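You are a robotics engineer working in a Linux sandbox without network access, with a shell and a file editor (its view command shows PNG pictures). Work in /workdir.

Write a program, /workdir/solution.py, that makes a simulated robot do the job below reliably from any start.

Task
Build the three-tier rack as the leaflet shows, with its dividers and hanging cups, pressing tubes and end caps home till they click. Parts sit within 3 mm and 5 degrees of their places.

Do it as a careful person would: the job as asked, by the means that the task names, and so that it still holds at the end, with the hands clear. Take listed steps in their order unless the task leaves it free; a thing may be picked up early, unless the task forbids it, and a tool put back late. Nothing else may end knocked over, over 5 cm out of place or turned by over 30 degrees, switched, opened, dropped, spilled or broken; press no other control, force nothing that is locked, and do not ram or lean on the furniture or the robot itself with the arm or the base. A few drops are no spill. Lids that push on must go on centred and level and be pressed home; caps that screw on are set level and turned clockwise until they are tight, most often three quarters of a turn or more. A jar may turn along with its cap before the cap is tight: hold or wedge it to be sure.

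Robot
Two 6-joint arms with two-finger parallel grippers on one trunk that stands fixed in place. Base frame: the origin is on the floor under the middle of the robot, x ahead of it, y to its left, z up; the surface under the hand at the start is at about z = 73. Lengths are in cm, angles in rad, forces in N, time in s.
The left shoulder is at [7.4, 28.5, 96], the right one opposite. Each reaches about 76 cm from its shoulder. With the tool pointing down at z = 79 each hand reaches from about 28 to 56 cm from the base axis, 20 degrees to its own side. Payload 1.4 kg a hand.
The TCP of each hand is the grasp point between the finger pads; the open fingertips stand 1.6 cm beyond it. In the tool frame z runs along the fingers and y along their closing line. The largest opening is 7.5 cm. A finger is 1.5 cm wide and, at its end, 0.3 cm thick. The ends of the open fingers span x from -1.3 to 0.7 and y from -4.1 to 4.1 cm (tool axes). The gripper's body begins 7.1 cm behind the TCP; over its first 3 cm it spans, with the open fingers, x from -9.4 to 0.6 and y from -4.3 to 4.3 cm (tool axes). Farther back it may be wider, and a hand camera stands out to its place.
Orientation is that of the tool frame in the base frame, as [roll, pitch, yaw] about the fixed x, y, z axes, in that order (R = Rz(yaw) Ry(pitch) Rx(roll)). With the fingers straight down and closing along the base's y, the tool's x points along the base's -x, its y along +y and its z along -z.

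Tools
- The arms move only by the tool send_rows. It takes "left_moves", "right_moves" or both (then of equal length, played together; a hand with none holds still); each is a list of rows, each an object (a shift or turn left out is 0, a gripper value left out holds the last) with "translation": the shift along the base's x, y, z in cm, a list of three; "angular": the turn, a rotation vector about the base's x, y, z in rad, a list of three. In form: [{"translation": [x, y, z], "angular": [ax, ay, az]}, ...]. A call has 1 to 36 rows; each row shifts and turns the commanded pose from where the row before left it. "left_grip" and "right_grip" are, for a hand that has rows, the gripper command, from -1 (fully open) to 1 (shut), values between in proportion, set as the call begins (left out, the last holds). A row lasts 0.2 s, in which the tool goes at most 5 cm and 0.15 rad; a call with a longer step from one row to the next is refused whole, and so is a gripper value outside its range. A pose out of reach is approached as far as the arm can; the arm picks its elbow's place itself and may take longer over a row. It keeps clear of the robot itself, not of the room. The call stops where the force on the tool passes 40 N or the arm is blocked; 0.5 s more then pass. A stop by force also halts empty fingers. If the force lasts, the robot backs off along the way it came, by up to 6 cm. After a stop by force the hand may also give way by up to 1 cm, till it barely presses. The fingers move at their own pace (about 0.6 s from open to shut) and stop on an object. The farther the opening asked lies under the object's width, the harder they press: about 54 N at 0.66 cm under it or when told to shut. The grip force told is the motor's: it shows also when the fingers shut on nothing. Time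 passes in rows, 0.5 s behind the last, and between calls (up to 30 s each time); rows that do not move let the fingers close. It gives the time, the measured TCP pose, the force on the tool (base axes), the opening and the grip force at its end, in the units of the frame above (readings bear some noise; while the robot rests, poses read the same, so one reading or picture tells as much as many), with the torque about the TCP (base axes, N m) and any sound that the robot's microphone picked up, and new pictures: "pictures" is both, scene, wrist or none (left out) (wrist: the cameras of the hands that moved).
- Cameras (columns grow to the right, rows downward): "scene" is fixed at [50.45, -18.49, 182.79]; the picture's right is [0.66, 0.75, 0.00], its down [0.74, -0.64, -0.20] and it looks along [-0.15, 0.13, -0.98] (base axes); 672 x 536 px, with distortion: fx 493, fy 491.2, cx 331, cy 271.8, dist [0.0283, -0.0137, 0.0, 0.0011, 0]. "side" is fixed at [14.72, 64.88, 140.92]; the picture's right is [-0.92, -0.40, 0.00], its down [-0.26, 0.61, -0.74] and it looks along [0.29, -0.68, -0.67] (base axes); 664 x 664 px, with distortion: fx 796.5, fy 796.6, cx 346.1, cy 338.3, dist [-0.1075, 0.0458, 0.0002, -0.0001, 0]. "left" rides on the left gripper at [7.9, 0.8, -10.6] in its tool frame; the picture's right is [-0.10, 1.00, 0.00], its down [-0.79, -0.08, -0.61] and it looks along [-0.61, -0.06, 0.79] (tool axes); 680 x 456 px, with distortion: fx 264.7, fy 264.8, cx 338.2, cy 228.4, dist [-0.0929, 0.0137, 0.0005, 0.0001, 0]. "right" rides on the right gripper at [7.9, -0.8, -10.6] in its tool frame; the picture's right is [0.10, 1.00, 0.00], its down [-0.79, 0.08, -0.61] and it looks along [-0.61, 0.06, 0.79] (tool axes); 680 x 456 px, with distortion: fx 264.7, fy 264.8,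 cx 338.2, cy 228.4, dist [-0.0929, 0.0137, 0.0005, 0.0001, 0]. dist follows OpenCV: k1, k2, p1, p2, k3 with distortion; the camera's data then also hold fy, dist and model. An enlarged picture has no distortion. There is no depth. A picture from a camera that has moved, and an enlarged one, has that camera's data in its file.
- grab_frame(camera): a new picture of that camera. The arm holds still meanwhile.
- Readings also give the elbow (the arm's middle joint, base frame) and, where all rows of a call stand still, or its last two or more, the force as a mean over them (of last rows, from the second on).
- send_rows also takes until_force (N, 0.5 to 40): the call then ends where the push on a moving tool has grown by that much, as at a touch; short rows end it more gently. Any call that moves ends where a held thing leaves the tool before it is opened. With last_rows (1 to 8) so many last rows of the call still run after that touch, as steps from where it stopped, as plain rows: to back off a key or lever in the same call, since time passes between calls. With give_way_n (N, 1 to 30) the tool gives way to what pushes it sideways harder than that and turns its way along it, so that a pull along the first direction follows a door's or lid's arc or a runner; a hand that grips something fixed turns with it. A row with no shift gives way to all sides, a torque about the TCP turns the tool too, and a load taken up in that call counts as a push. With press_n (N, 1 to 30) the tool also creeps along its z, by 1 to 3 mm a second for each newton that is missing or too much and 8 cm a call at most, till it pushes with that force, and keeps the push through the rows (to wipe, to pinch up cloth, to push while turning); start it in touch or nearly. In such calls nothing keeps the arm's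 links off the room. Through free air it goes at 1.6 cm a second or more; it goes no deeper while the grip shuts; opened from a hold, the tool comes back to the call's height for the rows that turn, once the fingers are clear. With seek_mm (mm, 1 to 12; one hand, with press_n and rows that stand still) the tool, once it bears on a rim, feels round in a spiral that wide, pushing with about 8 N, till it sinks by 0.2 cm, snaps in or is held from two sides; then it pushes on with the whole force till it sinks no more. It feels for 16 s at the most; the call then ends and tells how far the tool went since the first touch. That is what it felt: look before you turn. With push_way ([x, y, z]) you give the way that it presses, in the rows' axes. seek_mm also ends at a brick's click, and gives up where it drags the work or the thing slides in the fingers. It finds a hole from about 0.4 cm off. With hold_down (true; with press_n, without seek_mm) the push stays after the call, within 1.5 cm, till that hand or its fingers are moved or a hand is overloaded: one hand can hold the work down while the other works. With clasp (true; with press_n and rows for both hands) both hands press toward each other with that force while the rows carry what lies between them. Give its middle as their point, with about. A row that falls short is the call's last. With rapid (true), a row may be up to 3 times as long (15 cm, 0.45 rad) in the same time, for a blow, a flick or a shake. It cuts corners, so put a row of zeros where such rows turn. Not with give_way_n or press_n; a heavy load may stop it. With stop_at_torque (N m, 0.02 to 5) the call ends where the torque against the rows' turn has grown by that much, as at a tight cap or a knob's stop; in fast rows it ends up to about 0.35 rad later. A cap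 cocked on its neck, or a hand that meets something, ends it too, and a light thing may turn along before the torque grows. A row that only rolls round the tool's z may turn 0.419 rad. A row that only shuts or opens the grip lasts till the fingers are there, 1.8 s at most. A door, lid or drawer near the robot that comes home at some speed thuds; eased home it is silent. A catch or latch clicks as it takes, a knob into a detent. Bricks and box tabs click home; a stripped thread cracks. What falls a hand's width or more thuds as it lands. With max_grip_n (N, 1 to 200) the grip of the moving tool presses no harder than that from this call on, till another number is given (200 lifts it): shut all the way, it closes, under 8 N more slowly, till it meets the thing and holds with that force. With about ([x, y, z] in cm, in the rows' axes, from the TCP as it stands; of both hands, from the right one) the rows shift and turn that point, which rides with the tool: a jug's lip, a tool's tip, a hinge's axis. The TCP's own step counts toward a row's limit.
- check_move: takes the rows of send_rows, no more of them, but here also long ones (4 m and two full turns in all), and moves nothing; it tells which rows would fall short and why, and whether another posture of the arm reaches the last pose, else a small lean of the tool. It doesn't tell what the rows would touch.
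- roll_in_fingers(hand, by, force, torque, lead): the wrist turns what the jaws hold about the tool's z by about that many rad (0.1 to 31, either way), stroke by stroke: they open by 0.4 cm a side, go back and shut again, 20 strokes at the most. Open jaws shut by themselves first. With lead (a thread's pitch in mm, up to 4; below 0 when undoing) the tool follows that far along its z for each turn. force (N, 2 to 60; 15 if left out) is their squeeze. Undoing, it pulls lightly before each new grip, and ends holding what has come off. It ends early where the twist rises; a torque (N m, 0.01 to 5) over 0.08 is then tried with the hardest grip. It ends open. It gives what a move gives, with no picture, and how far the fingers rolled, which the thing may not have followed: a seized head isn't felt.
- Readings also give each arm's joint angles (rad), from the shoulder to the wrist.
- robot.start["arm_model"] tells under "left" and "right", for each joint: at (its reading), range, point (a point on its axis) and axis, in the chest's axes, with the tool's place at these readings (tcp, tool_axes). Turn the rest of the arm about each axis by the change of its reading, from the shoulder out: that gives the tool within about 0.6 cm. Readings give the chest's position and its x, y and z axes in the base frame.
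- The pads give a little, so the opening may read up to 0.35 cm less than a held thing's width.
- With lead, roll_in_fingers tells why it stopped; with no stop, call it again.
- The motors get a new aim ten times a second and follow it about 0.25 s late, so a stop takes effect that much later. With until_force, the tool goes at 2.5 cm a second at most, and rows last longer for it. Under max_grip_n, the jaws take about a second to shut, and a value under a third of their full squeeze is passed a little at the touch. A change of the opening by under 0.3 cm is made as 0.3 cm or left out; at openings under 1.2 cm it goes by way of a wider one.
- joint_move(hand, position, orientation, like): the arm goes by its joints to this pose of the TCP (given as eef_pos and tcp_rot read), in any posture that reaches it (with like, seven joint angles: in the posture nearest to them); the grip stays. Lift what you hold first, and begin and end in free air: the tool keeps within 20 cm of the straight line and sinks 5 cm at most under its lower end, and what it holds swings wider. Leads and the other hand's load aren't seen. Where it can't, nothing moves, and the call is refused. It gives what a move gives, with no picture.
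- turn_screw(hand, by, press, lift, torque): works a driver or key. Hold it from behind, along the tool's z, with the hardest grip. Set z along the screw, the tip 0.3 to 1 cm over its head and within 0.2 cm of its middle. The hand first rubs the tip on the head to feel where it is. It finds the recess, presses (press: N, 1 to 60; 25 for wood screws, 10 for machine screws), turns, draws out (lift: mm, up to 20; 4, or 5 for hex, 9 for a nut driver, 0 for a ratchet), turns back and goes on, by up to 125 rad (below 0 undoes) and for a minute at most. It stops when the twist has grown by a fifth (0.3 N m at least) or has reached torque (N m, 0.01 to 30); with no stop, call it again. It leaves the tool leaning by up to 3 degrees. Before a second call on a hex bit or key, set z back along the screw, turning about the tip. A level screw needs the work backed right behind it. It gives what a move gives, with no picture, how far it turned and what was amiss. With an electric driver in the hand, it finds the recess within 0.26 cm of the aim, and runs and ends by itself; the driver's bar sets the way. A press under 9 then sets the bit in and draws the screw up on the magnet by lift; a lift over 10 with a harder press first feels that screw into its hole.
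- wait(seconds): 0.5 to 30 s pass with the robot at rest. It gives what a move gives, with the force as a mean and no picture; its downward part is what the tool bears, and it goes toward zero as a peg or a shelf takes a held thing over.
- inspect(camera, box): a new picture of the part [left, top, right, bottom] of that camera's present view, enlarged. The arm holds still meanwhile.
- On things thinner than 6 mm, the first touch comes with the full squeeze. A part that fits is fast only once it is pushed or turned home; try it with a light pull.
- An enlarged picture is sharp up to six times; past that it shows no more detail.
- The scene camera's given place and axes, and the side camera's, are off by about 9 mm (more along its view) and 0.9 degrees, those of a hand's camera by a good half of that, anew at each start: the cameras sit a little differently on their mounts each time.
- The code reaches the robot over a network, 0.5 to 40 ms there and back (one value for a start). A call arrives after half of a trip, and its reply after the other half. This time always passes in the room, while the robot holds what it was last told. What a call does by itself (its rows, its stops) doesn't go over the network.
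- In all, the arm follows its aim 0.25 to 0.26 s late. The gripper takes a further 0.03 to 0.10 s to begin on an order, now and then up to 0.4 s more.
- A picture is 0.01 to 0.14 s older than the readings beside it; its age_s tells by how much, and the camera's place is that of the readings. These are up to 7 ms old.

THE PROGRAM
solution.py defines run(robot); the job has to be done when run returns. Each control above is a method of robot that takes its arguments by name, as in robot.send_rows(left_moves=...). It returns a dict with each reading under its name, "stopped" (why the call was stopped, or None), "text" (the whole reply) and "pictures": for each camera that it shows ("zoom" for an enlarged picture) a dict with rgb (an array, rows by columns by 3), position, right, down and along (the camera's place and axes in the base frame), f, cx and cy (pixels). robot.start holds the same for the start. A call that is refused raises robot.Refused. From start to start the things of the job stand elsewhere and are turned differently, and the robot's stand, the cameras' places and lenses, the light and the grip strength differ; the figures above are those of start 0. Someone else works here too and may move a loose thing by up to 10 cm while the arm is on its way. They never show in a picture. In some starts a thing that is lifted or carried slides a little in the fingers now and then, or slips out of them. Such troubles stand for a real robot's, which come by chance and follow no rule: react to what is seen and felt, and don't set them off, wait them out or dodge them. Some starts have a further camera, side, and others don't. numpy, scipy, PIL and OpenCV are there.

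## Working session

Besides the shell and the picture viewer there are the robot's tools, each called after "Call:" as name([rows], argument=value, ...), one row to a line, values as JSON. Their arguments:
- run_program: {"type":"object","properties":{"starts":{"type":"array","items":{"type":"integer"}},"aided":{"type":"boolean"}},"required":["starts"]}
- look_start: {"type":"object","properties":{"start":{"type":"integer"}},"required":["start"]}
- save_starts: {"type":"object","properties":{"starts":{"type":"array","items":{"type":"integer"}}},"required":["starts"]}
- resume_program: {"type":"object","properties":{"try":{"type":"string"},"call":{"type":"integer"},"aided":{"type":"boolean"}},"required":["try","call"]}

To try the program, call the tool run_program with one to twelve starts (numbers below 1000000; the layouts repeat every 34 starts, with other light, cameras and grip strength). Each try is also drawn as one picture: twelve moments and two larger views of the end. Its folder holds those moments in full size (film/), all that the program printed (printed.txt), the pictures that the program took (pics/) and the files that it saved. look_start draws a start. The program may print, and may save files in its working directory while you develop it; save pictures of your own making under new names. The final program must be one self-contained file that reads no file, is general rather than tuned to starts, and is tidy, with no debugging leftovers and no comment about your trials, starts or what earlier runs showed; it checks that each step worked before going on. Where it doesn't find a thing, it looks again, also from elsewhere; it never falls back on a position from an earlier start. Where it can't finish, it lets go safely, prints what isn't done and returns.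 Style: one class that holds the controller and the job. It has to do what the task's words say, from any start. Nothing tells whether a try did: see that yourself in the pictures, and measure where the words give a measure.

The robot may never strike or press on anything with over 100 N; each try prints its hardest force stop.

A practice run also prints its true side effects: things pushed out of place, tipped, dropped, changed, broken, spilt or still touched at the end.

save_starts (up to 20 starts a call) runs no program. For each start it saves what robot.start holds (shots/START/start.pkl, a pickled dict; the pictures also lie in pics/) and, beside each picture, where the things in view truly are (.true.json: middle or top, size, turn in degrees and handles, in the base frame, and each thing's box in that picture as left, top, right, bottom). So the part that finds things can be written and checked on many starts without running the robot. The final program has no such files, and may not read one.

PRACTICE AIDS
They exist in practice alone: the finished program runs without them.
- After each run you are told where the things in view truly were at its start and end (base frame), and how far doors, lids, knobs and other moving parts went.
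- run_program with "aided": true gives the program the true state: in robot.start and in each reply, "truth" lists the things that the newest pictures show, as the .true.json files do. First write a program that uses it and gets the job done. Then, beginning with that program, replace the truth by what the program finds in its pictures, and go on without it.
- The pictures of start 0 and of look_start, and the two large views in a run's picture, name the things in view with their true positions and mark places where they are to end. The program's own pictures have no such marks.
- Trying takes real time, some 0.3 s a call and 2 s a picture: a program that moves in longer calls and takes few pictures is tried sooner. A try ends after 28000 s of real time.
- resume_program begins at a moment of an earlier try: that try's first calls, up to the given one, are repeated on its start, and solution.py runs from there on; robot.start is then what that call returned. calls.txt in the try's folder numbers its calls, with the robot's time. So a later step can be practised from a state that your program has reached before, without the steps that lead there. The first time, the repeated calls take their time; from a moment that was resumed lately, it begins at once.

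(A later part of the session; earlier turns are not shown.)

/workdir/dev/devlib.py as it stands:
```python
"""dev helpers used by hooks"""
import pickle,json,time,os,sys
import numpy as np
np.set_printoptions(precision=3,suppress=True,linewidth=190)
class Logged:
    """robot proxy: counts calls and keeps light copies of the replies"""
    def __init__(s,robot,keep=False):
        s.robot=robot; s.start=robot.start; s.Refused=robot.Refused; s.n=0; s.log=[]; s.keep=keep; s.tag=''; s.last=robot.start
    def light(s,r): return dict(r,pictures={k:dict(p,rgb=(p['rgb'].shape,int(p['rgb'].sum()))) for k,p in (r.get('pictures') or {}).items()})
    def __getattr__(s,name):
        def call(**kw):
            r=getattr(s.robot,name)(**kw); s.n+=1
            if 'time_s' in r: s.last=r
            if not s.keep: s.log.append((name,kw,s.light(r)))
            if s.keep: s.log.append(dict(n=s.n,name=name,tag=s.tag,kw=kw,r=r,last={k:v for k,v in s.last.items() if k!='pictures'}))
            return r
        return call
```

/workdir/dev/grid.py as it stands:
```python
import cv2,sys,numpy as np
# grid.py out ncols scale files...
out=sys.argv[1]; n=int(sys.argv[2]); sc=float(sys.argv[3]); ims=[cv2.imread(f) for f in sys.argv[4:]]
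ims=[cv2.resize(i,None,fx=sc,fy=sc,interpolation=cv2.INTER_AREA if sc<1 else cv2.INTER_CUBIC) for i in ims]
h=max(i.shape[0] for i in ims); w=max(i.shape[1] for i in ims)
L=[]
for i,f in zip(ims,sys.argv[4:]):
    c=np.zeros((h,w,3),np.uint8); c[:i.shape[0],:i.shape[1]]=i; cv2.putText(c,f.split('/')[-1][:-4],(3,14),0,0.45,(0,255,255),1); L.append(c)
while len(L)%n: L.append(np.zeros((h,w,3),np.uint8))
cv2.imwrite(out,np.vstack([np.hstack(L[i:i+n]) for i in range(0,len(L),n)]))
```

```bash
cd /workdir && cat dev/devhooks.py dev/hooks.py dev/replay.py; cat shots/16/pics/*scene*.true.json | head -c 3000
```

```text
"""dev: logging subclass and truth-based start"""
import os,json,time,pickle,traceback,numpy as np,cv2
from devlib import Logged
def run(robot,G):
    globals().update({k:v for k,v in G.items() if not k.startswith('__') and k!='run'})
    R=Logged(robot); out=open('log.txt','w',buffering=1); FAKE=type(robot).__name__=='Fake'; os.makedirs('ov',exist_ok=True)
    def L(*a): print('%4d %5.0f'%(R.n,R.last['time_s']),*[np.round(x,3) if isinstance(x,(float,np.ndarray)) else x for x in a],file=out)
    class Dev(RackBuilder):
        def note(s,*a): L(*a)
        def fit(s,view,part,*a,**k):
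            f=super().fit(view,part,*a,**k)
            if f is None: L('   fit',view.eye.name,part.name,None); return f
            x=twist(inv(s.relative(part,view.eye)[0])@f.T)
            L('   fit'+'W'*bool(a),view.eye.name,part.name,'n',len(f.found),'q %.2f s %.1f blur %.1f'%(f.quality,f.surprise,f.blur),x)
            if not hasattr(view,'ov'): view.ov=(255*(view.rgb[...,::-1]/255.)**.75).astype(np.uint8)
            for p,ok in zip(project(view,apply(f.T,f.line.points)),f.found): cv2.circle(view.ov,tuple(np.round(p*8).astype(int)),6,(0,255,0) if ok else (0,0,255),-1,cv2.LINE_AA,3)
            cv2.imwrite('ov/%04d.jpg'%R.n,view.ov,[1,80]); return f
        def look(s,eye,*parts,**k):
            return [True]*len(parts) if FAKE else super().look(eye,*parts,**k)
        def glide(s,arm,*p,**k):
            m=super().glide(arm,*p,**k); L('  glide',arm.name,'miss',m,'F',np.round(s.reading[arm.name+'_wrist_force']),'dq',np.round(1e3*(arm.aim-arm.q))); return m
        def push(s,arm,T,point,force):
            super().push(arm,T,point,force); r=s.reading
            L('  push',norm(force),'at',gap(T,s.where(arm))[0],'z',s.where(arm)[2,3],'F',np.round(r[arm.name+'_wrist_force']),{k:r[k] for k in r if k not in robot.start and 'mean' not in k and 'allow' not in k})
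        def grip(s,arm,w):
            super().grip(arm,w)
            if FAKE and w==0: robot.w[arm.name]=arm.width=s.want
            L('  grip',arm.name,w,'->',arm.width,s.reading[arm.name+'_gripper_force'])
        def pick(s,m):
            T=s.where(m.part)@m.start; s.want=m.width; L('PICK',m.part.name,m.arm.name,T[:3,3],'z',T[:3,2],'strain',float(strain(m.arm,inverse(m.arm,T))),'cost',m.cost,'w',m.width,'to',twist(m.goal)); super().pick(m)
        def insert(s,arm,base,seat):
            T=s.where(base)@seat@inv(arm.load.local); L('INSERT',arm.load.name,arm.name,T[:3,3],'z',T[:3,2],'strain',float(strain(arm,inverse(arm,T)))); super().insert(arm,base,seat)
        def send(s,arm,*a,**k):
            try: super().send(arm,*a,**k)
            finally:
                t=s.reading['text']
                for l in t.split('\n'):
                    if l and l.split(':')[0] not in robot.start and 'mean' not in l and 'allow' not in l.split(':')[0]: L('  TEXT',l[:200])
        def route(s,arm,goal):
            r=super().route(arm,goal)
            if r is None:
                ends=np.array([arm.q+arm.bias,goal]); ob=s.obstacles(arm); names=[p.name for p in s.parts+[s.table] if p.parent is not arm]+['trunk']+['fence']*len(s.fences)+['arm']*4
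                rs=np.array([s.room(arm,ends,s.bulk(arm),[o]) for o in ob]); L('  NOROUTE',arm.name,[(names[i],round(float(rs[i,k]),2)) for k,i in enumerate(rs.argmin(0))],ends[0].round(1),ends[1].round(1),strain(arm,ends))
            return r
        def shows_seated(s,*a): return FAKE or super().shows_seated(*a)
        def go_home(s,*a):
            r=super().go_home(*a); s.clicked|=FAKE; return True if FAKE else r
        def survey(s):
            if not FAKE:
                super().survey(); L('SURVEY missing',[p.name for p in s.missing]); pickle.dump([(p.name,s.where(p),p.parent and p.parent.name) for p in s.parts+[s.table]],open('survey.pkl','wb')); return
            n=int(os.getcwd().split('start')[-1].split('_')[0]); rng=np.random.default_rng(n); n%=34
            for a in s.arms[::-1]: s.park(a)
            things=json.load(open(f'/workdir/shots/{n}/pics/000_scene.true.json'))['things']
            w=np.array([t['centre'] for t in things if 'white' in t['name']]); yaw=[t['yaw'] for t in things if 'white' in t['name']][0]
            W=pose((*w.mean(0)[:2],TABLE),(np.radians(yaw+90))*UP); s.put(s.table,None,W@pose((-14,-28,0)),np.zeros(6))
            s.fences=[fence(pose((MAT[0]+.5,0,0),(0,30*DEG,0)),(0,-70,0),(20,70,31)),fence(np.eye(4),(-16,MAT[1]+4,0),(34,90,10))]
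            def new(name,parent,T):
                p=[p for p in s.missing if p.name==name][0]; s.put(p,parent,inv(s.where(parent))@T,IN_HOLDER); s.found(p); return p
            for t in things:
                k=t['name'].split(); name=k[0]+' tray' if k[1]=='rack' else 'cup' if k[-1]=='cup' else None
                if name: new(name,s.table,pose((*t['centre'][:2],TABLE),np.radians(t['yaw'])*UP)@pose(-s.kit[name][2]['shape'].centre*(1,1,0)))
            for name,h,off in (('divider','divider holder',(-10.5,0,0)),('white tube','holder',(0,0,0)),('blue tube','holder',(0,-58,0)),('cap','holder',(-10.5,-58,0))):
                H=new(h,s.table,W@pose(off))
                for k,slot in enumerate(H.slots):
                    while name=='cap' and k in(0,3):
                        T=s.where(H)@pose((rng.uniform(-5,5),np.sign(k-1)*rng.uniform(9,14),0),rng.uniform(0,7)*UP)@s.kit[name][2]['rest']
                        if clearance(apply(T,s.kit[name][2]['skin']),[(s.where(p),p.shape) for p in s.parts]).min()>.15: new(name,s.table,T); L('lying',twist(inv(s.where(H))@T)); break
                    else: new(name,H,s.where(H)@slot)
    try: Dev(R).run()
    except Exception as e:
        L(traceback.format_exc()); print('ERR',str(e)[:100])
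    L('cpu',time.process_time())
    if not FAKE: pickle.dump((R.light(robot.start),R.log),open('replies.pkl','wb'))


import sys; sys.path.insert(0,'/workdir/dev')
from devlib import *
import devhooks
def run(robot): devhooks.run(robot,globals())
"""replay(run_dir, upto_call) -> builder in the state when that call was about to be made (same code as the run)"""
import sys,os,pickle,glob,numpy as np,cv2
sys.path.insert(0,'/workdir/dev'); np.set_printoptions(precision=2,suppress=True,linewidth=190)
class Stop(BaseException): pass
class Replay:
    class Refused(Exception): pass
    def __init__(s,d,upto):
        start,s.log=pickle.load(open(d+'/replies.pkl','rb')); s.n=0; s.upto=upto; s.files=sorted(glob.glob(d+'/pics/*.png'),key=lambda f:int(os.path.basename(f).split('_')[0])); s.start=s.fill(start)
    def fill(s,r):
        P={}
        for k,p in r['pictures'].items():
            for f in s.files[:8]:
                im=cv2.imread(f)[...,::-1]
                if (im.shape,int(im.sum()))==p['rgb']: s.files.remove(f); P[k]=dict(p,rgb=im.copy()); break
            else: raise KeyError((s.n,k))
        return dict(r,pictures=P)
    def __getattr__(s,name):
        def call(**kw):
            if s.n+1>=s.upto or s.n>=len(s.log): raise Stop
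            nm,k,r=s.log[s.n]; s.n+=1; assert nm==name,(s.n,nm,name); return s.fill(r)
        return call
def load(d):
    src=open(d+'/solution.py').read().split("import sys; sys.path")[0]; G={'__name__':'old'}; exec(compile(src,d+'/solution.py','exec'),G); return G
def replay(d,upto,wrap=None):
    G=load(d); R=Replay(d,upto); C=G['RackBuilder']; C.note=lambda *a:None
    b=(wrap(C,R) if wrap else C)(R)
    try: b.run()
    except Stop: pass
    return b,G
def modern(b):
    """the same state under the present code"""
    import main
    n=main.RackBuilder.__new__(main.RackBuilder); n.__dict__.update(b.__dict__); n.note=lambda *a:None; n.kit=main.kit()
    for p in n.nodes:
        if getattr(p,'name',0) in n.kit: vars(p).update(n.kit[p.name][2])
    return n
{"time_s": 0.0, "things": [{"name": "cream rack tray", "centre": [54.0, 10.1, 75.4], "size": [20.3, 11.0, 3.6], "yaw": 176.0, "tilt": 0, "foot_top_z": [73.6, 77.2], "box": [274, 181, 348, 277]}, {"name": "green rack tray", "centre": [37.6, 29.0, 75.4], "size": [20.3, 11.0, 3.6], "yaw": -90.0, "tilt": 0, "foot_top_z": [73.6, 77.2], "box": [155, 235, 258, 306]}, {"name": "pink rack tray", "centre": [38.1, -29.0, 75.4], "size": [20.3, 11.0, 3.6], "yaw": -90.0, "tilt": 0, "foot_top_z": [73.6, 77.2], "box": [410, 312, 517, 386]}, {"name": "yellow tray divider", "centre": [51.6, 36.0, 76.2], "size": [0.4, 10.3, 4.0], "yaw": -90.0, "tilt": 0, "foot_top_z": [74.2, 78.2], "box": [189, 180, 211, 227]}, {"name": "yellow tray divider", "centre": [51.6, 31.4, 76.2], "size": [0.4, 10.3, 4.0], "yaw": -90.0, "tilt": 0, "foot_top_z": [74.2, 78.2], "box": [209, 186, 229, 233]}, {"name": "yellow tray divider", "centre": [51.7, 26.8, 76.2], "size": [0.4, 10.3, 4.0], "yaw": -90.0, "tilt": 0, "foot_top_z": [74.2, 78.2], "box": [228, 192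, 248, 239]}, {"name": "yellow tray divider", "centre": [51.7, 22.2, 76.2], "size": [0.4, 10.3, 4.0], "yaw": -90.0, "tilt": 0, "foot_top_z": [74.2, 78.2], "box": [248, 198, 267, 244]}, {"name": "purple hanging cup", "centre": [37.2, 8.5, 76.0], "size": [5.0, 4.1, 4.9], "yaw": 56.0, "tilt": 0, "foot_top_z": [73.6, 78.5], "box": [282, 284, 308, 313]}, {"name": "purple hanging cup", "centre": [38.3, -9.6, 76.0], "size": [5.0, 4.1, 4.9], "yaw": 5.0, "tilt": 0, "foot_top_z": [73.6, 78.5], "box": [365, 306, 388, 334]}, {"name": "long white tube", "centre": [62.1, 36.1, 80.2], "size": [1.6, 1.6, 12.7], "yaw": -90.0, "tilt": 0, "foot_top_z": [73.9, 86.6], "box": [204, 140, 221, 168]}, {"name": "long white tube", "centre": [62.1, 31.5, 80.2], "size": [1.6, 1.6, 12.7], "yaw": -90.0, "tilt": 0, "foot_top_z": [73.9, 86.6], "box": [224, 146, 239, 174]}, {"name": "long white tube", "centre": [62.2, 26.9, 80.2], "size": [1.6, 1.6, 12.7], "yaw": -90.0, "tilt": 0, "foot_top_z": [73.9, 86.6], "box": [244, 152, 258, 180]}, {"name": "long white tube", "centre": [62.2, 22.3, 80.2], "size": [1.6, 1.6, 12.7], "yaw": -90.0, "tilt": 0, "foot_top_z": [73.9, 86.6], "box": [265, 158, 277, 185]}, {"name": "short blue tube", "centre": [62.5, -21.9, 79.0], "size": [1.6, 1.6, 10.2], "yaw": -90.0, "tilt": 0, "foot_top_z": [73.9, 84.1], "box": [455, 222, 471, 239]}, {"name": "short blue tube", "centre": [62.6, -26.5, 79.0], "size": [1.6, 1.6, 10.2], "yaw": -90.0, "tilt": 0, "foot_top_z": [73.9, 84.1], "box": [475, 228, 493, 246]}, {"name": "short blue tube", "centre": [62.6, -31.1, 79.0], "size": [1.6, 1.6, 10.2], "yaw": -90.0, "tilt": 0, "foot_top_z": [73.9, 84.1], "box": [494, 234, 514, 252]}]}
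```

```bash
cd /workdir && awk '$1>=690' runs/024_start84/log.txt | grep -v fitW | cut -c1-170
```

```text
 690   943   grip right 7.0 -> 7.03 0.1
 693   952    fit right cup n 359 q 0.78 s 0.8 blur 6.8 [-0.069  0.221 -0.064  0.002  0.003 -0.   ]
 694   954   glide right miss [0.244 0.077 0.164] F [-2. -0.  1.] dq [-0. -3. 12. -4.  0.  4.]
 695   954    fit right cup n 333 q 0.75 s 1.5 blur 3.7 [-0.154  0.035  0.069 -0.002 -0.002  0.003]
 696   955   glide right miss [ 0.017 -0.111 -0.112] F [-2. -1.  0.] dq [  1.  -5.  13. -11.   4.   5.]
 697   957   grip right 0 -> 4.92 50.6
 698   958   glide right miss [-0.125 -0.121 -0.704] F [-2. -0. -0.] dq [  2. -16.   4.  -2.   2.   2.]
 699   958    fit right cup n 249 q 0.90 s 0.7 blur 8.0 [ 0.023  0.051 -0.086  0.009 -0.     0.   ]
 699   958 INSERT cup right [ 29.385  -4.783 100.702] z [ 0.753 -0.006 -0.658] strain 0.0
 702   972   grip left 7.5 -> 7.51 0.0
 705   976    fit right pink tray n 373 q 0.75 s 1.6 blur 4.4 [ 0.067  0.264  0.039 -0.004 -0.003  0.002]
 705   976    fit right cup n 214 q 0.89 s 1.0 blur 3.3 [-0.011 -0.126  0.    -0.003  0.001  0.   ]
 706   976    fit left pink tray n 354 q 0.76 s 1.8 blur 5.3 [-0.084 -0.047 -0.13   0.005 -0.004 -0.   ]
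 706   976    fit left cup n 233 q 0.61 s 1.9 blur 2.4 [ 0.059  0.199  0.064 -0.005 -0.003 -0.004]
 707   978   glide right miss [ 0.067 -0.05  -0.331] F [-1. -3. -2.] dq [ 6. -5. -5.  3.  8.  2.]
 708   978    fit right pink tray n 419 q 0.71 s 0.5 blur 2.3 [ 0.003 -0.005 -0.039  0.     0.    -0.001]
 708   978    fit right cup n 159 q 0.44 s 0.8 blur 2.0 [ 0.024 -0.015  0.013 -0.    -0.001  0.001]
 709   978    fit left pink tray n 330 q 0.74 s 0.9 blur 2.3 [-0.007  0.064  0.001  0.001 -0.     0.002]
 709   978    fit left cup n 235 q 0.76 s 0.3 blur 2.5 [ 0.063  0.033  0.013 -0.    -0.    -0.001]
 710   979   glide right miss [-0.008  0.162  0.08 ] F [ 0.  0. -1.] dq [ 3. -5. -4.  4.  5.  2.]
 711   980   glide right miss [0.098 0.056 0.067] F [-1. -0. -0.] dq [  6. -10.   1.   3.   6.   3.]
 712   982   glide right miss [-0.205 -0.079 -0.031] F [-2. -1. -1.] dq [ 1. -6. -1. -9. 10.  1.]
 713   984   glide right miss [-0.198 -0.052  0.079] F [-1.  0.  0.] dq [  2.  -8.   6. -16.  12.   2.]
 714   985   glide right miss [-0.011  0.027  0.082] F [0. 0. 0.] dq [  8. -12.  10. -11.  17.   7.]
 715   985    fit left pink tray n 289 q 0.74 s 0.8 blur 2.5 [ 0.002  0.024 -0.006  0.001 -0.001  0.002]
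 715   985    fit left cup n 205 q 0.68 s 0.8 blur 2.4 [ 0.144  0.015  0.078  0.001 -0.    -0.   ]
 716   985    fit right pink tray n 196 q 0.77 s 1.2 blur 2.0 [-0.032 -0.047  0.054 -0.     0.001  0.   ]
 716   985    fit right cup n 248 q 0.94 s 0.2 blur 1.2 [ 0.001 -0.011  0.001  0.    -0.     0.001]
 717   986   glide right miss [-0.073  0.004  0.093] F [ 0. -0. -0.] dq [  7.  -8.   6. -12.  16.   7.]
 718   986    fit left pink tray n 291 q 0.75 s 0.7 blur 2.5 [-0.003  0.022 -0.017  0.001 -0.     0.002]
 718   986    fit left cup n 213 q 0.65 s 1.0 blur 1.4 [ 0.083  0.055  0.059  0.001 -0.001 -0.001]
 719   986    fit right pink tray n 207 q 0.78 s 1.0 blur 1.5 [-0.028 -0.025  0.033 -0.001  0.    -0.   ]
 719   986    fit right cup n 248 q 0.93 s 0.2 blur 1.1 [ 0.001 -0.002 -0.001  0.     0.     0.001]
 720   988   grip right 7.0 -> 6.99 0.1
 721   990   glide right miss [ 0.263  0.129 -0.273] F [-0. -4. -3.] dq [ 7. -8. -3. 13.  4.  9.]
 722   990    fit right pink tray n 445 q 0.73 s 1.2 blur 3.0 [ 0.074  0.148  0.023 -0.001  0.001 -0.002]
 722   990    fit right cup n 407 q 0.90 s 1.3 blur 4.5 [-0.048  0.127 -0.025  0.012 -0.001  0.002]
 723   990    fit left pink tray n 288 q 0.75 s 0.6 blur 2.5 [ 0.019  0.062 -0.004  0.     0.     0.001]
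 723   990    fit left cup n 227 q 0.74 s 2.3 blur 1.1 [-0.194 -0.197 -0.017  0.005  0.    -0.002]
 723   990 seated cup True [-0.027 -0.018  0.022] [ 0.013 -0.001  0.   ]
 723   990 PICK cup right [ 51.179 -12.39   77.4  ] z [-0.011  0.498 -0.867] strain 0.0 cost 1.242 w 0.25 to [30.202  3.157 97.002 -0.009  0.009 -1.577]
 724   991   grip right 2.25 -> 2.29 0.1
 728  1001    fit right cup n 410 q 0.80 s 1.9 blur 8.4 [-0.221 -0.081 -0.26  -0.009 -0.001 -0.014]
 729  1002   glide right miss [ 0.198 -0.     0.186] F [1. 0. 1.] dq [  0.  -3.  14. -11.  -1.   7.]
 730  1002    fit right cup n 401 q 0.79 s 1.3 blur 4.7 [-0.138 -0.117 -0.003 -0.003 -0.004 -0.002]
 731  1004   glide right miss [-0.084 -0.147 -0.244] F [-1.  0.  1.] dq [  2.  -6.  13. -13.   1.   4.]
 732  1005   glide right miss [-0.06   0.067 -0.148] F [-1. -1.  0.] dq [-0. -6.  9. -7.  1.  3.]
 733  1006   grip right 0 -> 0.22 51.5
 734  1007   glide right miss [-0.238 -0.063 -0.605] F [-1.  0. -1.] dq [-0. -9. -7.  5. -0. -0.]
 735  1007    fit right cup n 354 q 0.86 s 0.9 blur 6.4 [-0.042 -0.001  0.082  0.004  0.004  0.006]
 735  1007 INSERT cup right [ 28.67    2.449 101.071] z [-0.007  0.497 -0.868] strain 0.0
 740  1023   grip left 7.5 -> 7.51 0.0
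 744  1035    fit right pink tray n 256 q 0.76 s 1.2 blur 4.7 [-0.177 -0.145  0.065  0.001  0.001  0.001]
 744  1035    fit right cup n 355 q 0.77 s 1.0 blur 2.1 [ 0.045 -0.022  0.03  -0.001  0.006 -0.002]
 745  1035    fit left pink tray n 247 q 0.72 s 2.2 blur 5.4 [ 0.153  0.15  -0.067 -0.002 -0.007  0.01 ]
 745  1035    fit left cup n 147 q 0.86 s 1.4 blur 4.0 [-0.129  0.005 -0.014 -0.004 -0.005 -0.001]
 746  1036   glide right miss [ 0.193 -0.017 -0.427] F [1. 1. 0.] dq [  5. -19.  10. -10.   1.   5.]
 747  1036    fit right pink tray n 216 q 0.81 s 0.9 blur 2.5 [-0.013 -0.007  0.011  0.002  0.001 -0.002]
 747  1036    fit right cup n 353 q 0.75 s 0.9 blur 1.0 [ 0.134 -0.015  0.064 -0.001  0.001 -0.001]
 748  1036    fit left pink tray n 291 q 0.65 s 0.7 blur 2.1 [ 0.05   0.08  -0.005  0.    -0.     0.001]
 748  1036    fit left cup n 158 q 0.77 s 0.7 blur 2.6 [-0.082 -0.086  0.004 -0.    -0.001 -0.001]
 749  1038   glide right miss [ 0.009 -0.068 -0.033] F [-1. -0. -2.] dq [  5. -10.  -3.  -0.  -0.   6.]
 750  1038    fit right pink tray n 224 q 0.78 s 0.6 blur 2.1 [-0.029  0.008 -0.01   0.     0.001 -0.001]
 750  1038    fit right cup n 353 q 0.78 s 0.8 blur 1.0 [ 0.121 -0.013  0.062 -0.     0.001 -0.001]
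 751  1038    fit left pink tray n 282 q 0.64 s 0.7 blur 2.1 [ 0.045  0.085 -0.006  0.    -0.001  0.001]
 751  1038    fit left cup n 148 q 0.74 s 0.5 blur 2.5 [-0.065 -0.099 -0.006 -0.    -0.001 -0.   ]
 752  1040   glide right miss [-0.201  0.047  0.237] F [-2. -1. -1.] dq [-2.  1. -9.  6. -9.  2.]
 753  1042   glide right miss [-0.199  0.13   0.078] F [ 1.  1. -0.] dq [ -4. -10.   1.  -3. -11.  -1.]
 754  1043   glide right miss [-0.072  0.13   0.111] F [ 1.  1. -0.] dq [ -1. -11.   2.  -1.  -9.   1.]
 755  1043    fit left pink tray n 267 q 0.58 s 0.6 blur 2.0 [ 0.031  0.049 -0.018  0.    -0.001  0.001]
 755  1043    fit left cup n 212 q 0.76 s 1.0 blur 3.8 [-0.129 -0.054  0.025 -0.001  0.003  0.001]
 756  1043    fit right pink tray n 200 q 0.76 s 1.0 blur 2.7 [-0.014 -0.054  0.053  0.001  0.001 -0.001]
 756  1043    fit right cup n 312 q 0.68 s 1.7 blur 1.2 [ 0.091  0.002 -0.007 -0.001  0.006 -0.   ]
 757  1044   glide right miss [-0.006  0.026  0.095] F [ 1.  1. -0.] dq [ -0. -10.  -2.   9.  -5.   0.]
 758  1044    fit left pink tray n 276 q 0.59 s 0.8 blur 2.0 [ 0.046  0.044 -0.011  0.    -0.001  0.001]
 758  1044    fit left cup n 210 q 0.77 s 2.7 blur 2.5 [-0.171 -0.16   0.144  0.     0.001  0.   ]
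 759  1044    fit right pink tray n 195 q 0.73 s 1.7 blur 2.0 [0.001 0.027 0.086 0.001 0.    0.   ]
 759  1044    fit right cup n 317 q 0.68 s 0.9 blur 1.0 [ 0.025 -0.002 -0.004 -0.     0.003  0.   ]
 760  1046   glide right miss [0.029 0.01  0.227] F [ 0.  1. -0.] dq [ -1. -11.   3.  11.  -1.   3.]
 761  1046    fit left pink tray n 267 q 0.62 s 1.1 blur 2.0 [ 0.062  0.062 -0.022  0.    -0.001  0.001]
 761  1046    fit left cup n 212 q 0.81 s 1.0 blur 2.4 [-0.109 -0.19  -0.013  0.001 -0.001  0.001]
 762  1046    fit right pink tray n 192 q 0.77 s 0.5 blur 2.0 [-0.008  0.035 -0.003 -0.    -0.    -0.   ]
 762  1046    fit right cup n 316 q 0.67 s 0.6 blur 0.9 [-0.006  0.001 -0.012 -0.     0.002  0.   ]
 763  1047   glide right miss [-0.006 -0.21   0.076] F [ 1.  0. -1.] dq [ -0. -12.   0.   9.  -2.   3.]
 764  1048   glide right miss [ 0.021 -0.2    0.263] F [-1.  0. -0.] dq [ 2. -8.  2.  5. -2.  6.]
 765  1049   glide right miss [-0.07  -0.036  0.278] F [-1. -2. -1.] dq [ 0. -7.  1.  5. -1.  3.]
 766  1049    fit left pink tray n 278 q 0.60 s 0.7 blur 2.0 [ 0.032  0.051 -0.     0.    -0.001  0.001]
 766  1049    fit left cup n 182 q 0.80 s 1.0 blur 3.1 [-0.031 -0.065  0.075 -0.001 -0.     0.001]
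 767  1049    fit right pink tray n 195 q 0.73 s 1.1 blur 2.3 [-0.015 -0.072  0.046  0.001  0.     0.   ]
 767  1049    fit right cup n 319 q 0.66 s 0.6 blur 0.9 [-0.011  0.003 -0.013 -0.     0.002  0.   ]
 768  1050   push 3.0 at [-0.018 -0.305 -0.508] z 101.134 F [-1. -1.  1.] {}
 769  1052   push 0.0 at [ 0.025  0.    -0.008] z 101.126 F [-0. -0. -1.] {}
 770  1052   grip right 2.25 -> 2.22 0.0
 771  1054   glide right miss [ 0.281  0.071 -0.427] F [-1.  0. -0.] dq [  4. -11.  -2.   7.  -1.   2.]
 772  1054    fit right pink tray n 284 q 0.71 s 0.7 blur 4.0 [-0.042  0.081 -0.003 -0.001  0.     0.   ]
 772  1054    fit right cup n 372 q 0.80 s 2.0 blur 2.2 [-0.268 -0.007 -0.225  0.011  0.005 -0.   ]
 773  1054    fit left pink tray n 298 q 0.61 s 0.6 blur 2.0 [ 0.017  0.036 -0.01   0.001 -0.     0.001]
 773  1054    fit left cup n 293 q 0.89 s 1.1 blur 2.2 [-0.07  -0.108  0.045  0.001  0.     0.001]
 773  1054 seated cup True [-0.008 -0.009  0.003] [ 0.008  0.004 -0.   ]
 779  1072 cpu 64.797
```

View /workdir/runs/024_start84/film.png

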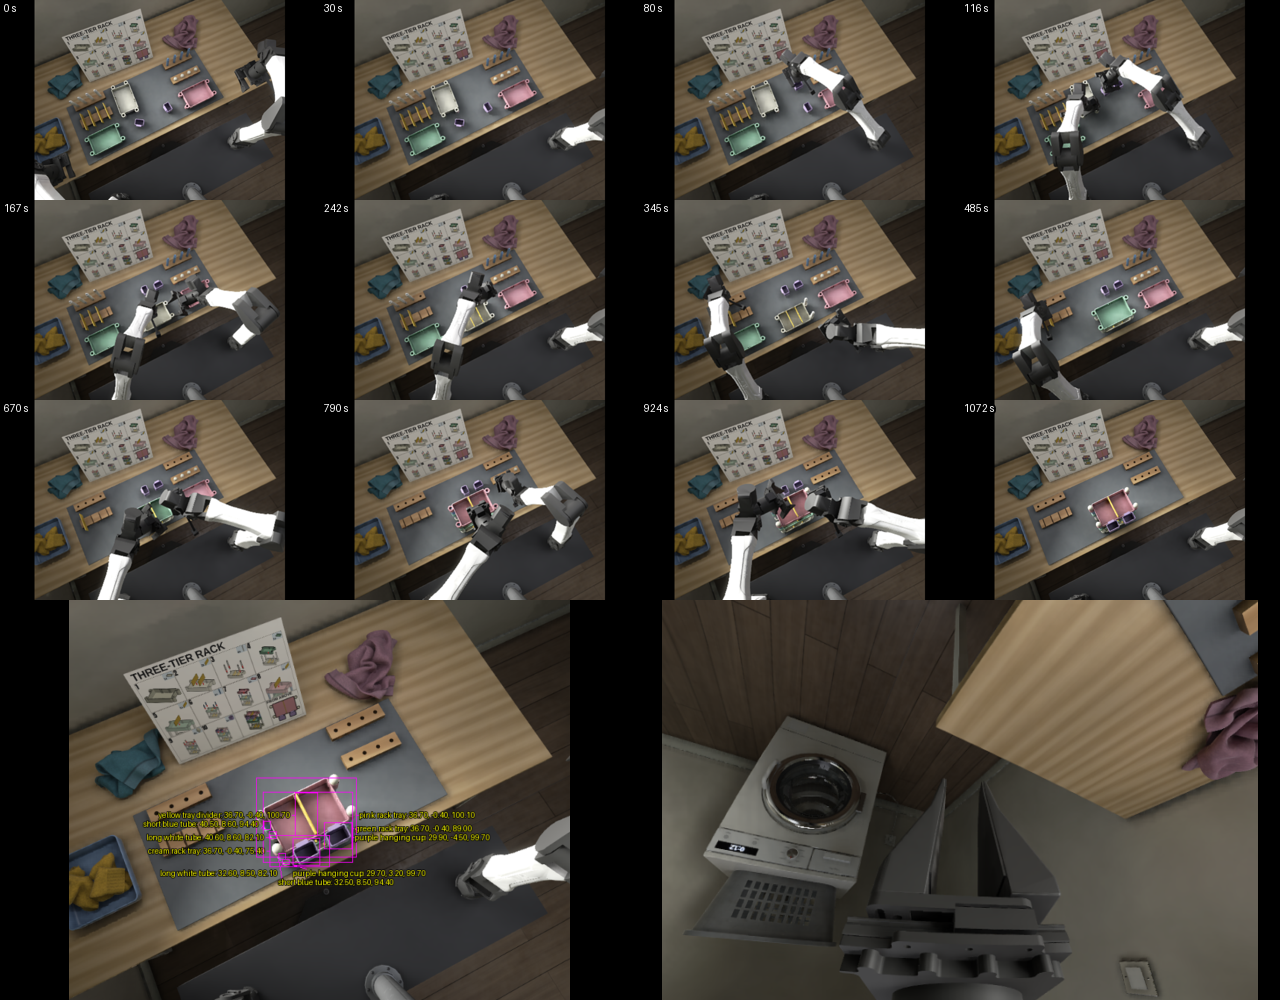

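```bash
cd /workdir && python3 dev/grid.py dev/g.png 2 1 runs/024_start84/ov/0766.jpg runs/024_start84/ov/0767.jpg runs/024_start84/ov/0772.jpg runs/024_start84/ov/0773.jpg; tail -12 runs/024_start84/calls.txt | cut -c1-200
```

```text
768 1050.5 s send_rows
769 1051.6 s send_rows
770 1052.5 s send_rows
771 1054.5 s send_rows
772 1054.5 s inspect
773 1054.7 s inspect
774 1055.1 s check_move
775 1062.8 s send_rows
776 1063.5 s send_rows
777 1063.6 s check_move
778 1071.3 s send_rows
779 1072.1 s send_rows
```

View /workdir/dev/g.png

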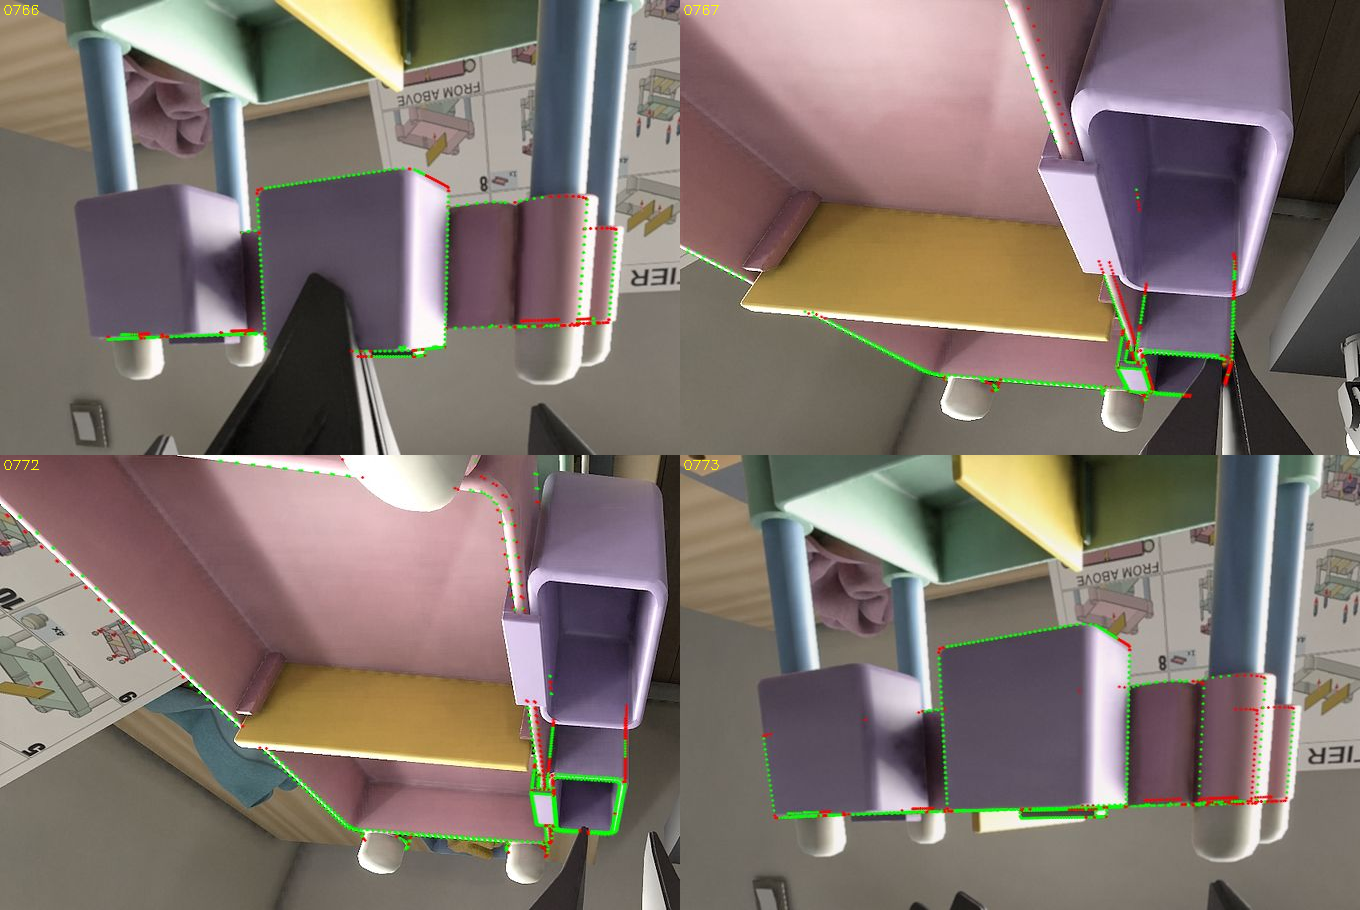

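```bash
cd /workdir && python3 dev/grid.py dev/g.png 2 1 runs/024_start112/ov/0926.jpg runs/024_start112/ov/0927.jpg runs/024_start112/ov/0932.jpg runs/024_start112/ov/0933.jpg runs/024_start112/ov/0936.jpg runs/024_start112/ov/0937.jpg; grep -E "PICK cup|INSERT cup" runs/024_start*/log.txt | cut -c14-150 | grep -E "INSERT"; awk '$1>=744 && $1<=773' runs/024_start84/log.txt | grep "left pink" | cut -c1-150
```

```text
t100/log.txt: 673   957 INSERT cup left [ 25.426   1.281 101.249] z [-0.009 -0.506 -0.863] strain 0.0
t100/log.txt: 718  1018 INSERT cup left [ 25.6     9.205 101.249] z [-0.011 -0.507 -0.862] strain 0.0
t102/log.txt: 682   964 INSERT cup right [ 25.101  -6.573 101.351] z [-0.006  0.492 -0.871] strain 0.0
t102/log.txt: 748  1056 INSERT cup left [ 25.227   3.111 101.35 ] z [-0.013 -0.504 -0.863] strain 0.0
t112/log.txt: 694   971 INSERT cup left [ 23.889  -5.171 101.518] z [-0.031 -0.497 -0.867] strain 0.0
t112/log.txt: 765  1049 INSERT cup left [ 23.773  -5.092 101.568] z [-0.036 -0.502 -0.864] strain 0.0
t112/log.txt: 828  1097 INSERT cup left [ 23.817  -5.182 101.434] z [-0.034 -0.501 -0.865] strain 0.0
t112/log.txt: 891  1174 INSERT cup left [ 24.25    2.887 101.55 ] z [-0.03  -0.49  -0.871] strain 0.0
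t84/log.txt: 699   958 INSERT cup right [ 29.385  -4.783 100.702] z [ 0.753 -0.006 -0.658] strain 0.0
t84/log.txt: 735  1007 INSERT cup right [ 28.67    2.449 101.071] z [-0.007  0.497 -0.868] strain 0.0
t85/log.txt: 682   966 INSERT cup right [ 24.997  -9.405 101.456] z [-0.017  0.5   -0.866] strain 0.0
t85/log.txt: 720  1009 INSERT cup right [ 24.989  -1.36  101.599] z [-0.019  0.5   -0.866] strain 0.0
t86/log.txt: 684   923 INSERT cup left [ 25.376  -3.3   101.277] z [-0.013 -0.499 -0.867] strain 0.0
t86/log.txt: 739   996 INSERT cup left [ 25.542   4.636 101.343] z [-0.012 -0.5   -0.866] strain 0.0
t87/log.txt: 642   887 INSERT cup left [ 25.347  -3.817 101.24 ] z [-0.003 -0.501 -0.865] strain 0.0
t87/log.txt: 677   944 INSERT cup left [ 25.273   4.252 101.269] z [-0.003 -0.492 -0.871] strain 0.0
t90/log.txt: 688   947 INSERT cup right [ 25.335  -5.798 101.505] z [-0.01   0.496 -0.868] strain 0.0
t90/log.txt: 722   994 INSERT cup right [ 25.313   2.433 101.673] z [-0.013  0.503 -0.864] strain 0.0
t91/log.txt: 705   988 INSERT cup left [ 24.373  -4.24  101.653] z [-0.014 -0.498 -0.867] strain 0.0
t91/log.txt: 740  1045 INSERT cup left [ 24.691   3.751 101.592] z [-0.013 -0.492 -0.87 ] strain 0.0
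t94/log.txt: 725  1034 INSERT cup left [ 25.14   -4.86  101.283] z [-0.011 -0.493 -0.87 ] strain 0.0
t94/log.txt: 776  1097 INSERT cup left [ 26.423   2.326 101.023] z [ 0.494 -0.007 -0.87 ] strain 0.007
t96/log.txt: 701   953 INSERT cup left [ 25.228  -0.37  101.198] z [-0.002 -0.5   -0.866] strain 0.0
t96/log.txt: 747  1009 INSERT cup left [ 25.483   7.566 101.209] z [-0.003 -0.496 -0.868] strain 0.0
t97/log.txt: 689   943 INSERT cup right [ 25.908  -9.803 101.01 ] z [ 0.634  0.013 -0.774] strain 0.0
t97/log.txt: 718   991 INSERT cup right [ 25.75   -1.924 100.901] z [ 0.314  0.012 -0.949] strain 0.984
 745  1035    fit left pink tray n 247 q 0.72 s 2.2 blur 5.4 [ 0.153  0.15  -0.067 -0.002 -0.007  0.01 ]
 745  1035    fitW left pink tray n 263 q 0.71 s 1.1 blur 12.3 [ 0.157  0.215 -0.055  0.002 -0.007  0.013]
 748  1036    fit left pink tray n 291 q 0.65 s 0.7 blur 2.1 [ 0.05   0.08  -0.005  0.    -0.     0.001]
 748  1036    fitW left pink tray n 296 q 0.62 s 0.5 blur 11.5 [-0.096  0.27  -0.022 -0.001 -0.001  0.035]
 751  1038    fit left pink tray n 282 q 0.64 s 0.7 blur 2.1 [ 0.045  0.085 -0.006  0.    -0.001  0.001]
 751  1038    fitW left pink tray n 320 q 0.64 s 0.6 blur 11.6 [ 0.065  0.238 -0.024  0.    -0.002  0.003]
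 755  1043    fit left pink tray n 267 q 0.58 s 0.6 blur 2.0 [ 0.031  0.049 -0.018  0.    -0.001  0.001]
 755  1043    fitW left pink tray n 255 q 0.67 s 1.4 blur 11.5 [ 0.428 -0.425 -0.029  0.    -0.003 -0.092]
 758  1044    fit left pink tray n 276 q 0.59 s 0.8 blur 2.0 [ 0.046  0.044 -0.011  0.    -0.001  0.001]
 758  1044    fitW left pink tray n 257 q 0.55 s 1.9 blur 11.0 [ 1.398 -0.055  0.032 -0.     0.002  0.073]
 761  1046    fit left pink tray n 267 q 0.62 s 1.1 blur 2.0 [ 0.062  0.062 -0.022  0.    -0.001  0.001]
 761  1046    fitW left pink tray n 289 q 0.60 s 0.7 blur 11.2 [-0.087  0.288 -0.012  0.002 -0.001  0.038]
 766  1049    fit left pink tray n 278 q 0.60 s 0.7 blur 2.0 [ 0.032  0.051 -0.     0.    -0.001  0.001]
 766  1049    fitW left pink tray n 283 q 0.61 s 0.3 blur 11.0 [ 0.04   0.125  0.     0.001 -0.001  0.004]
 773  1054    fit left pink tray n 298 q 0.61 s 0.6 blur 2.0 [ 0.017  0.036 -0.01   0.001 -0.     0.001]
 773  1054    fitW left pink tray n 299 q 0.65 s 2.2 blur 10.5 [ 1.603  0.263 -0.016  0.    -0.003  0.05 ]
```

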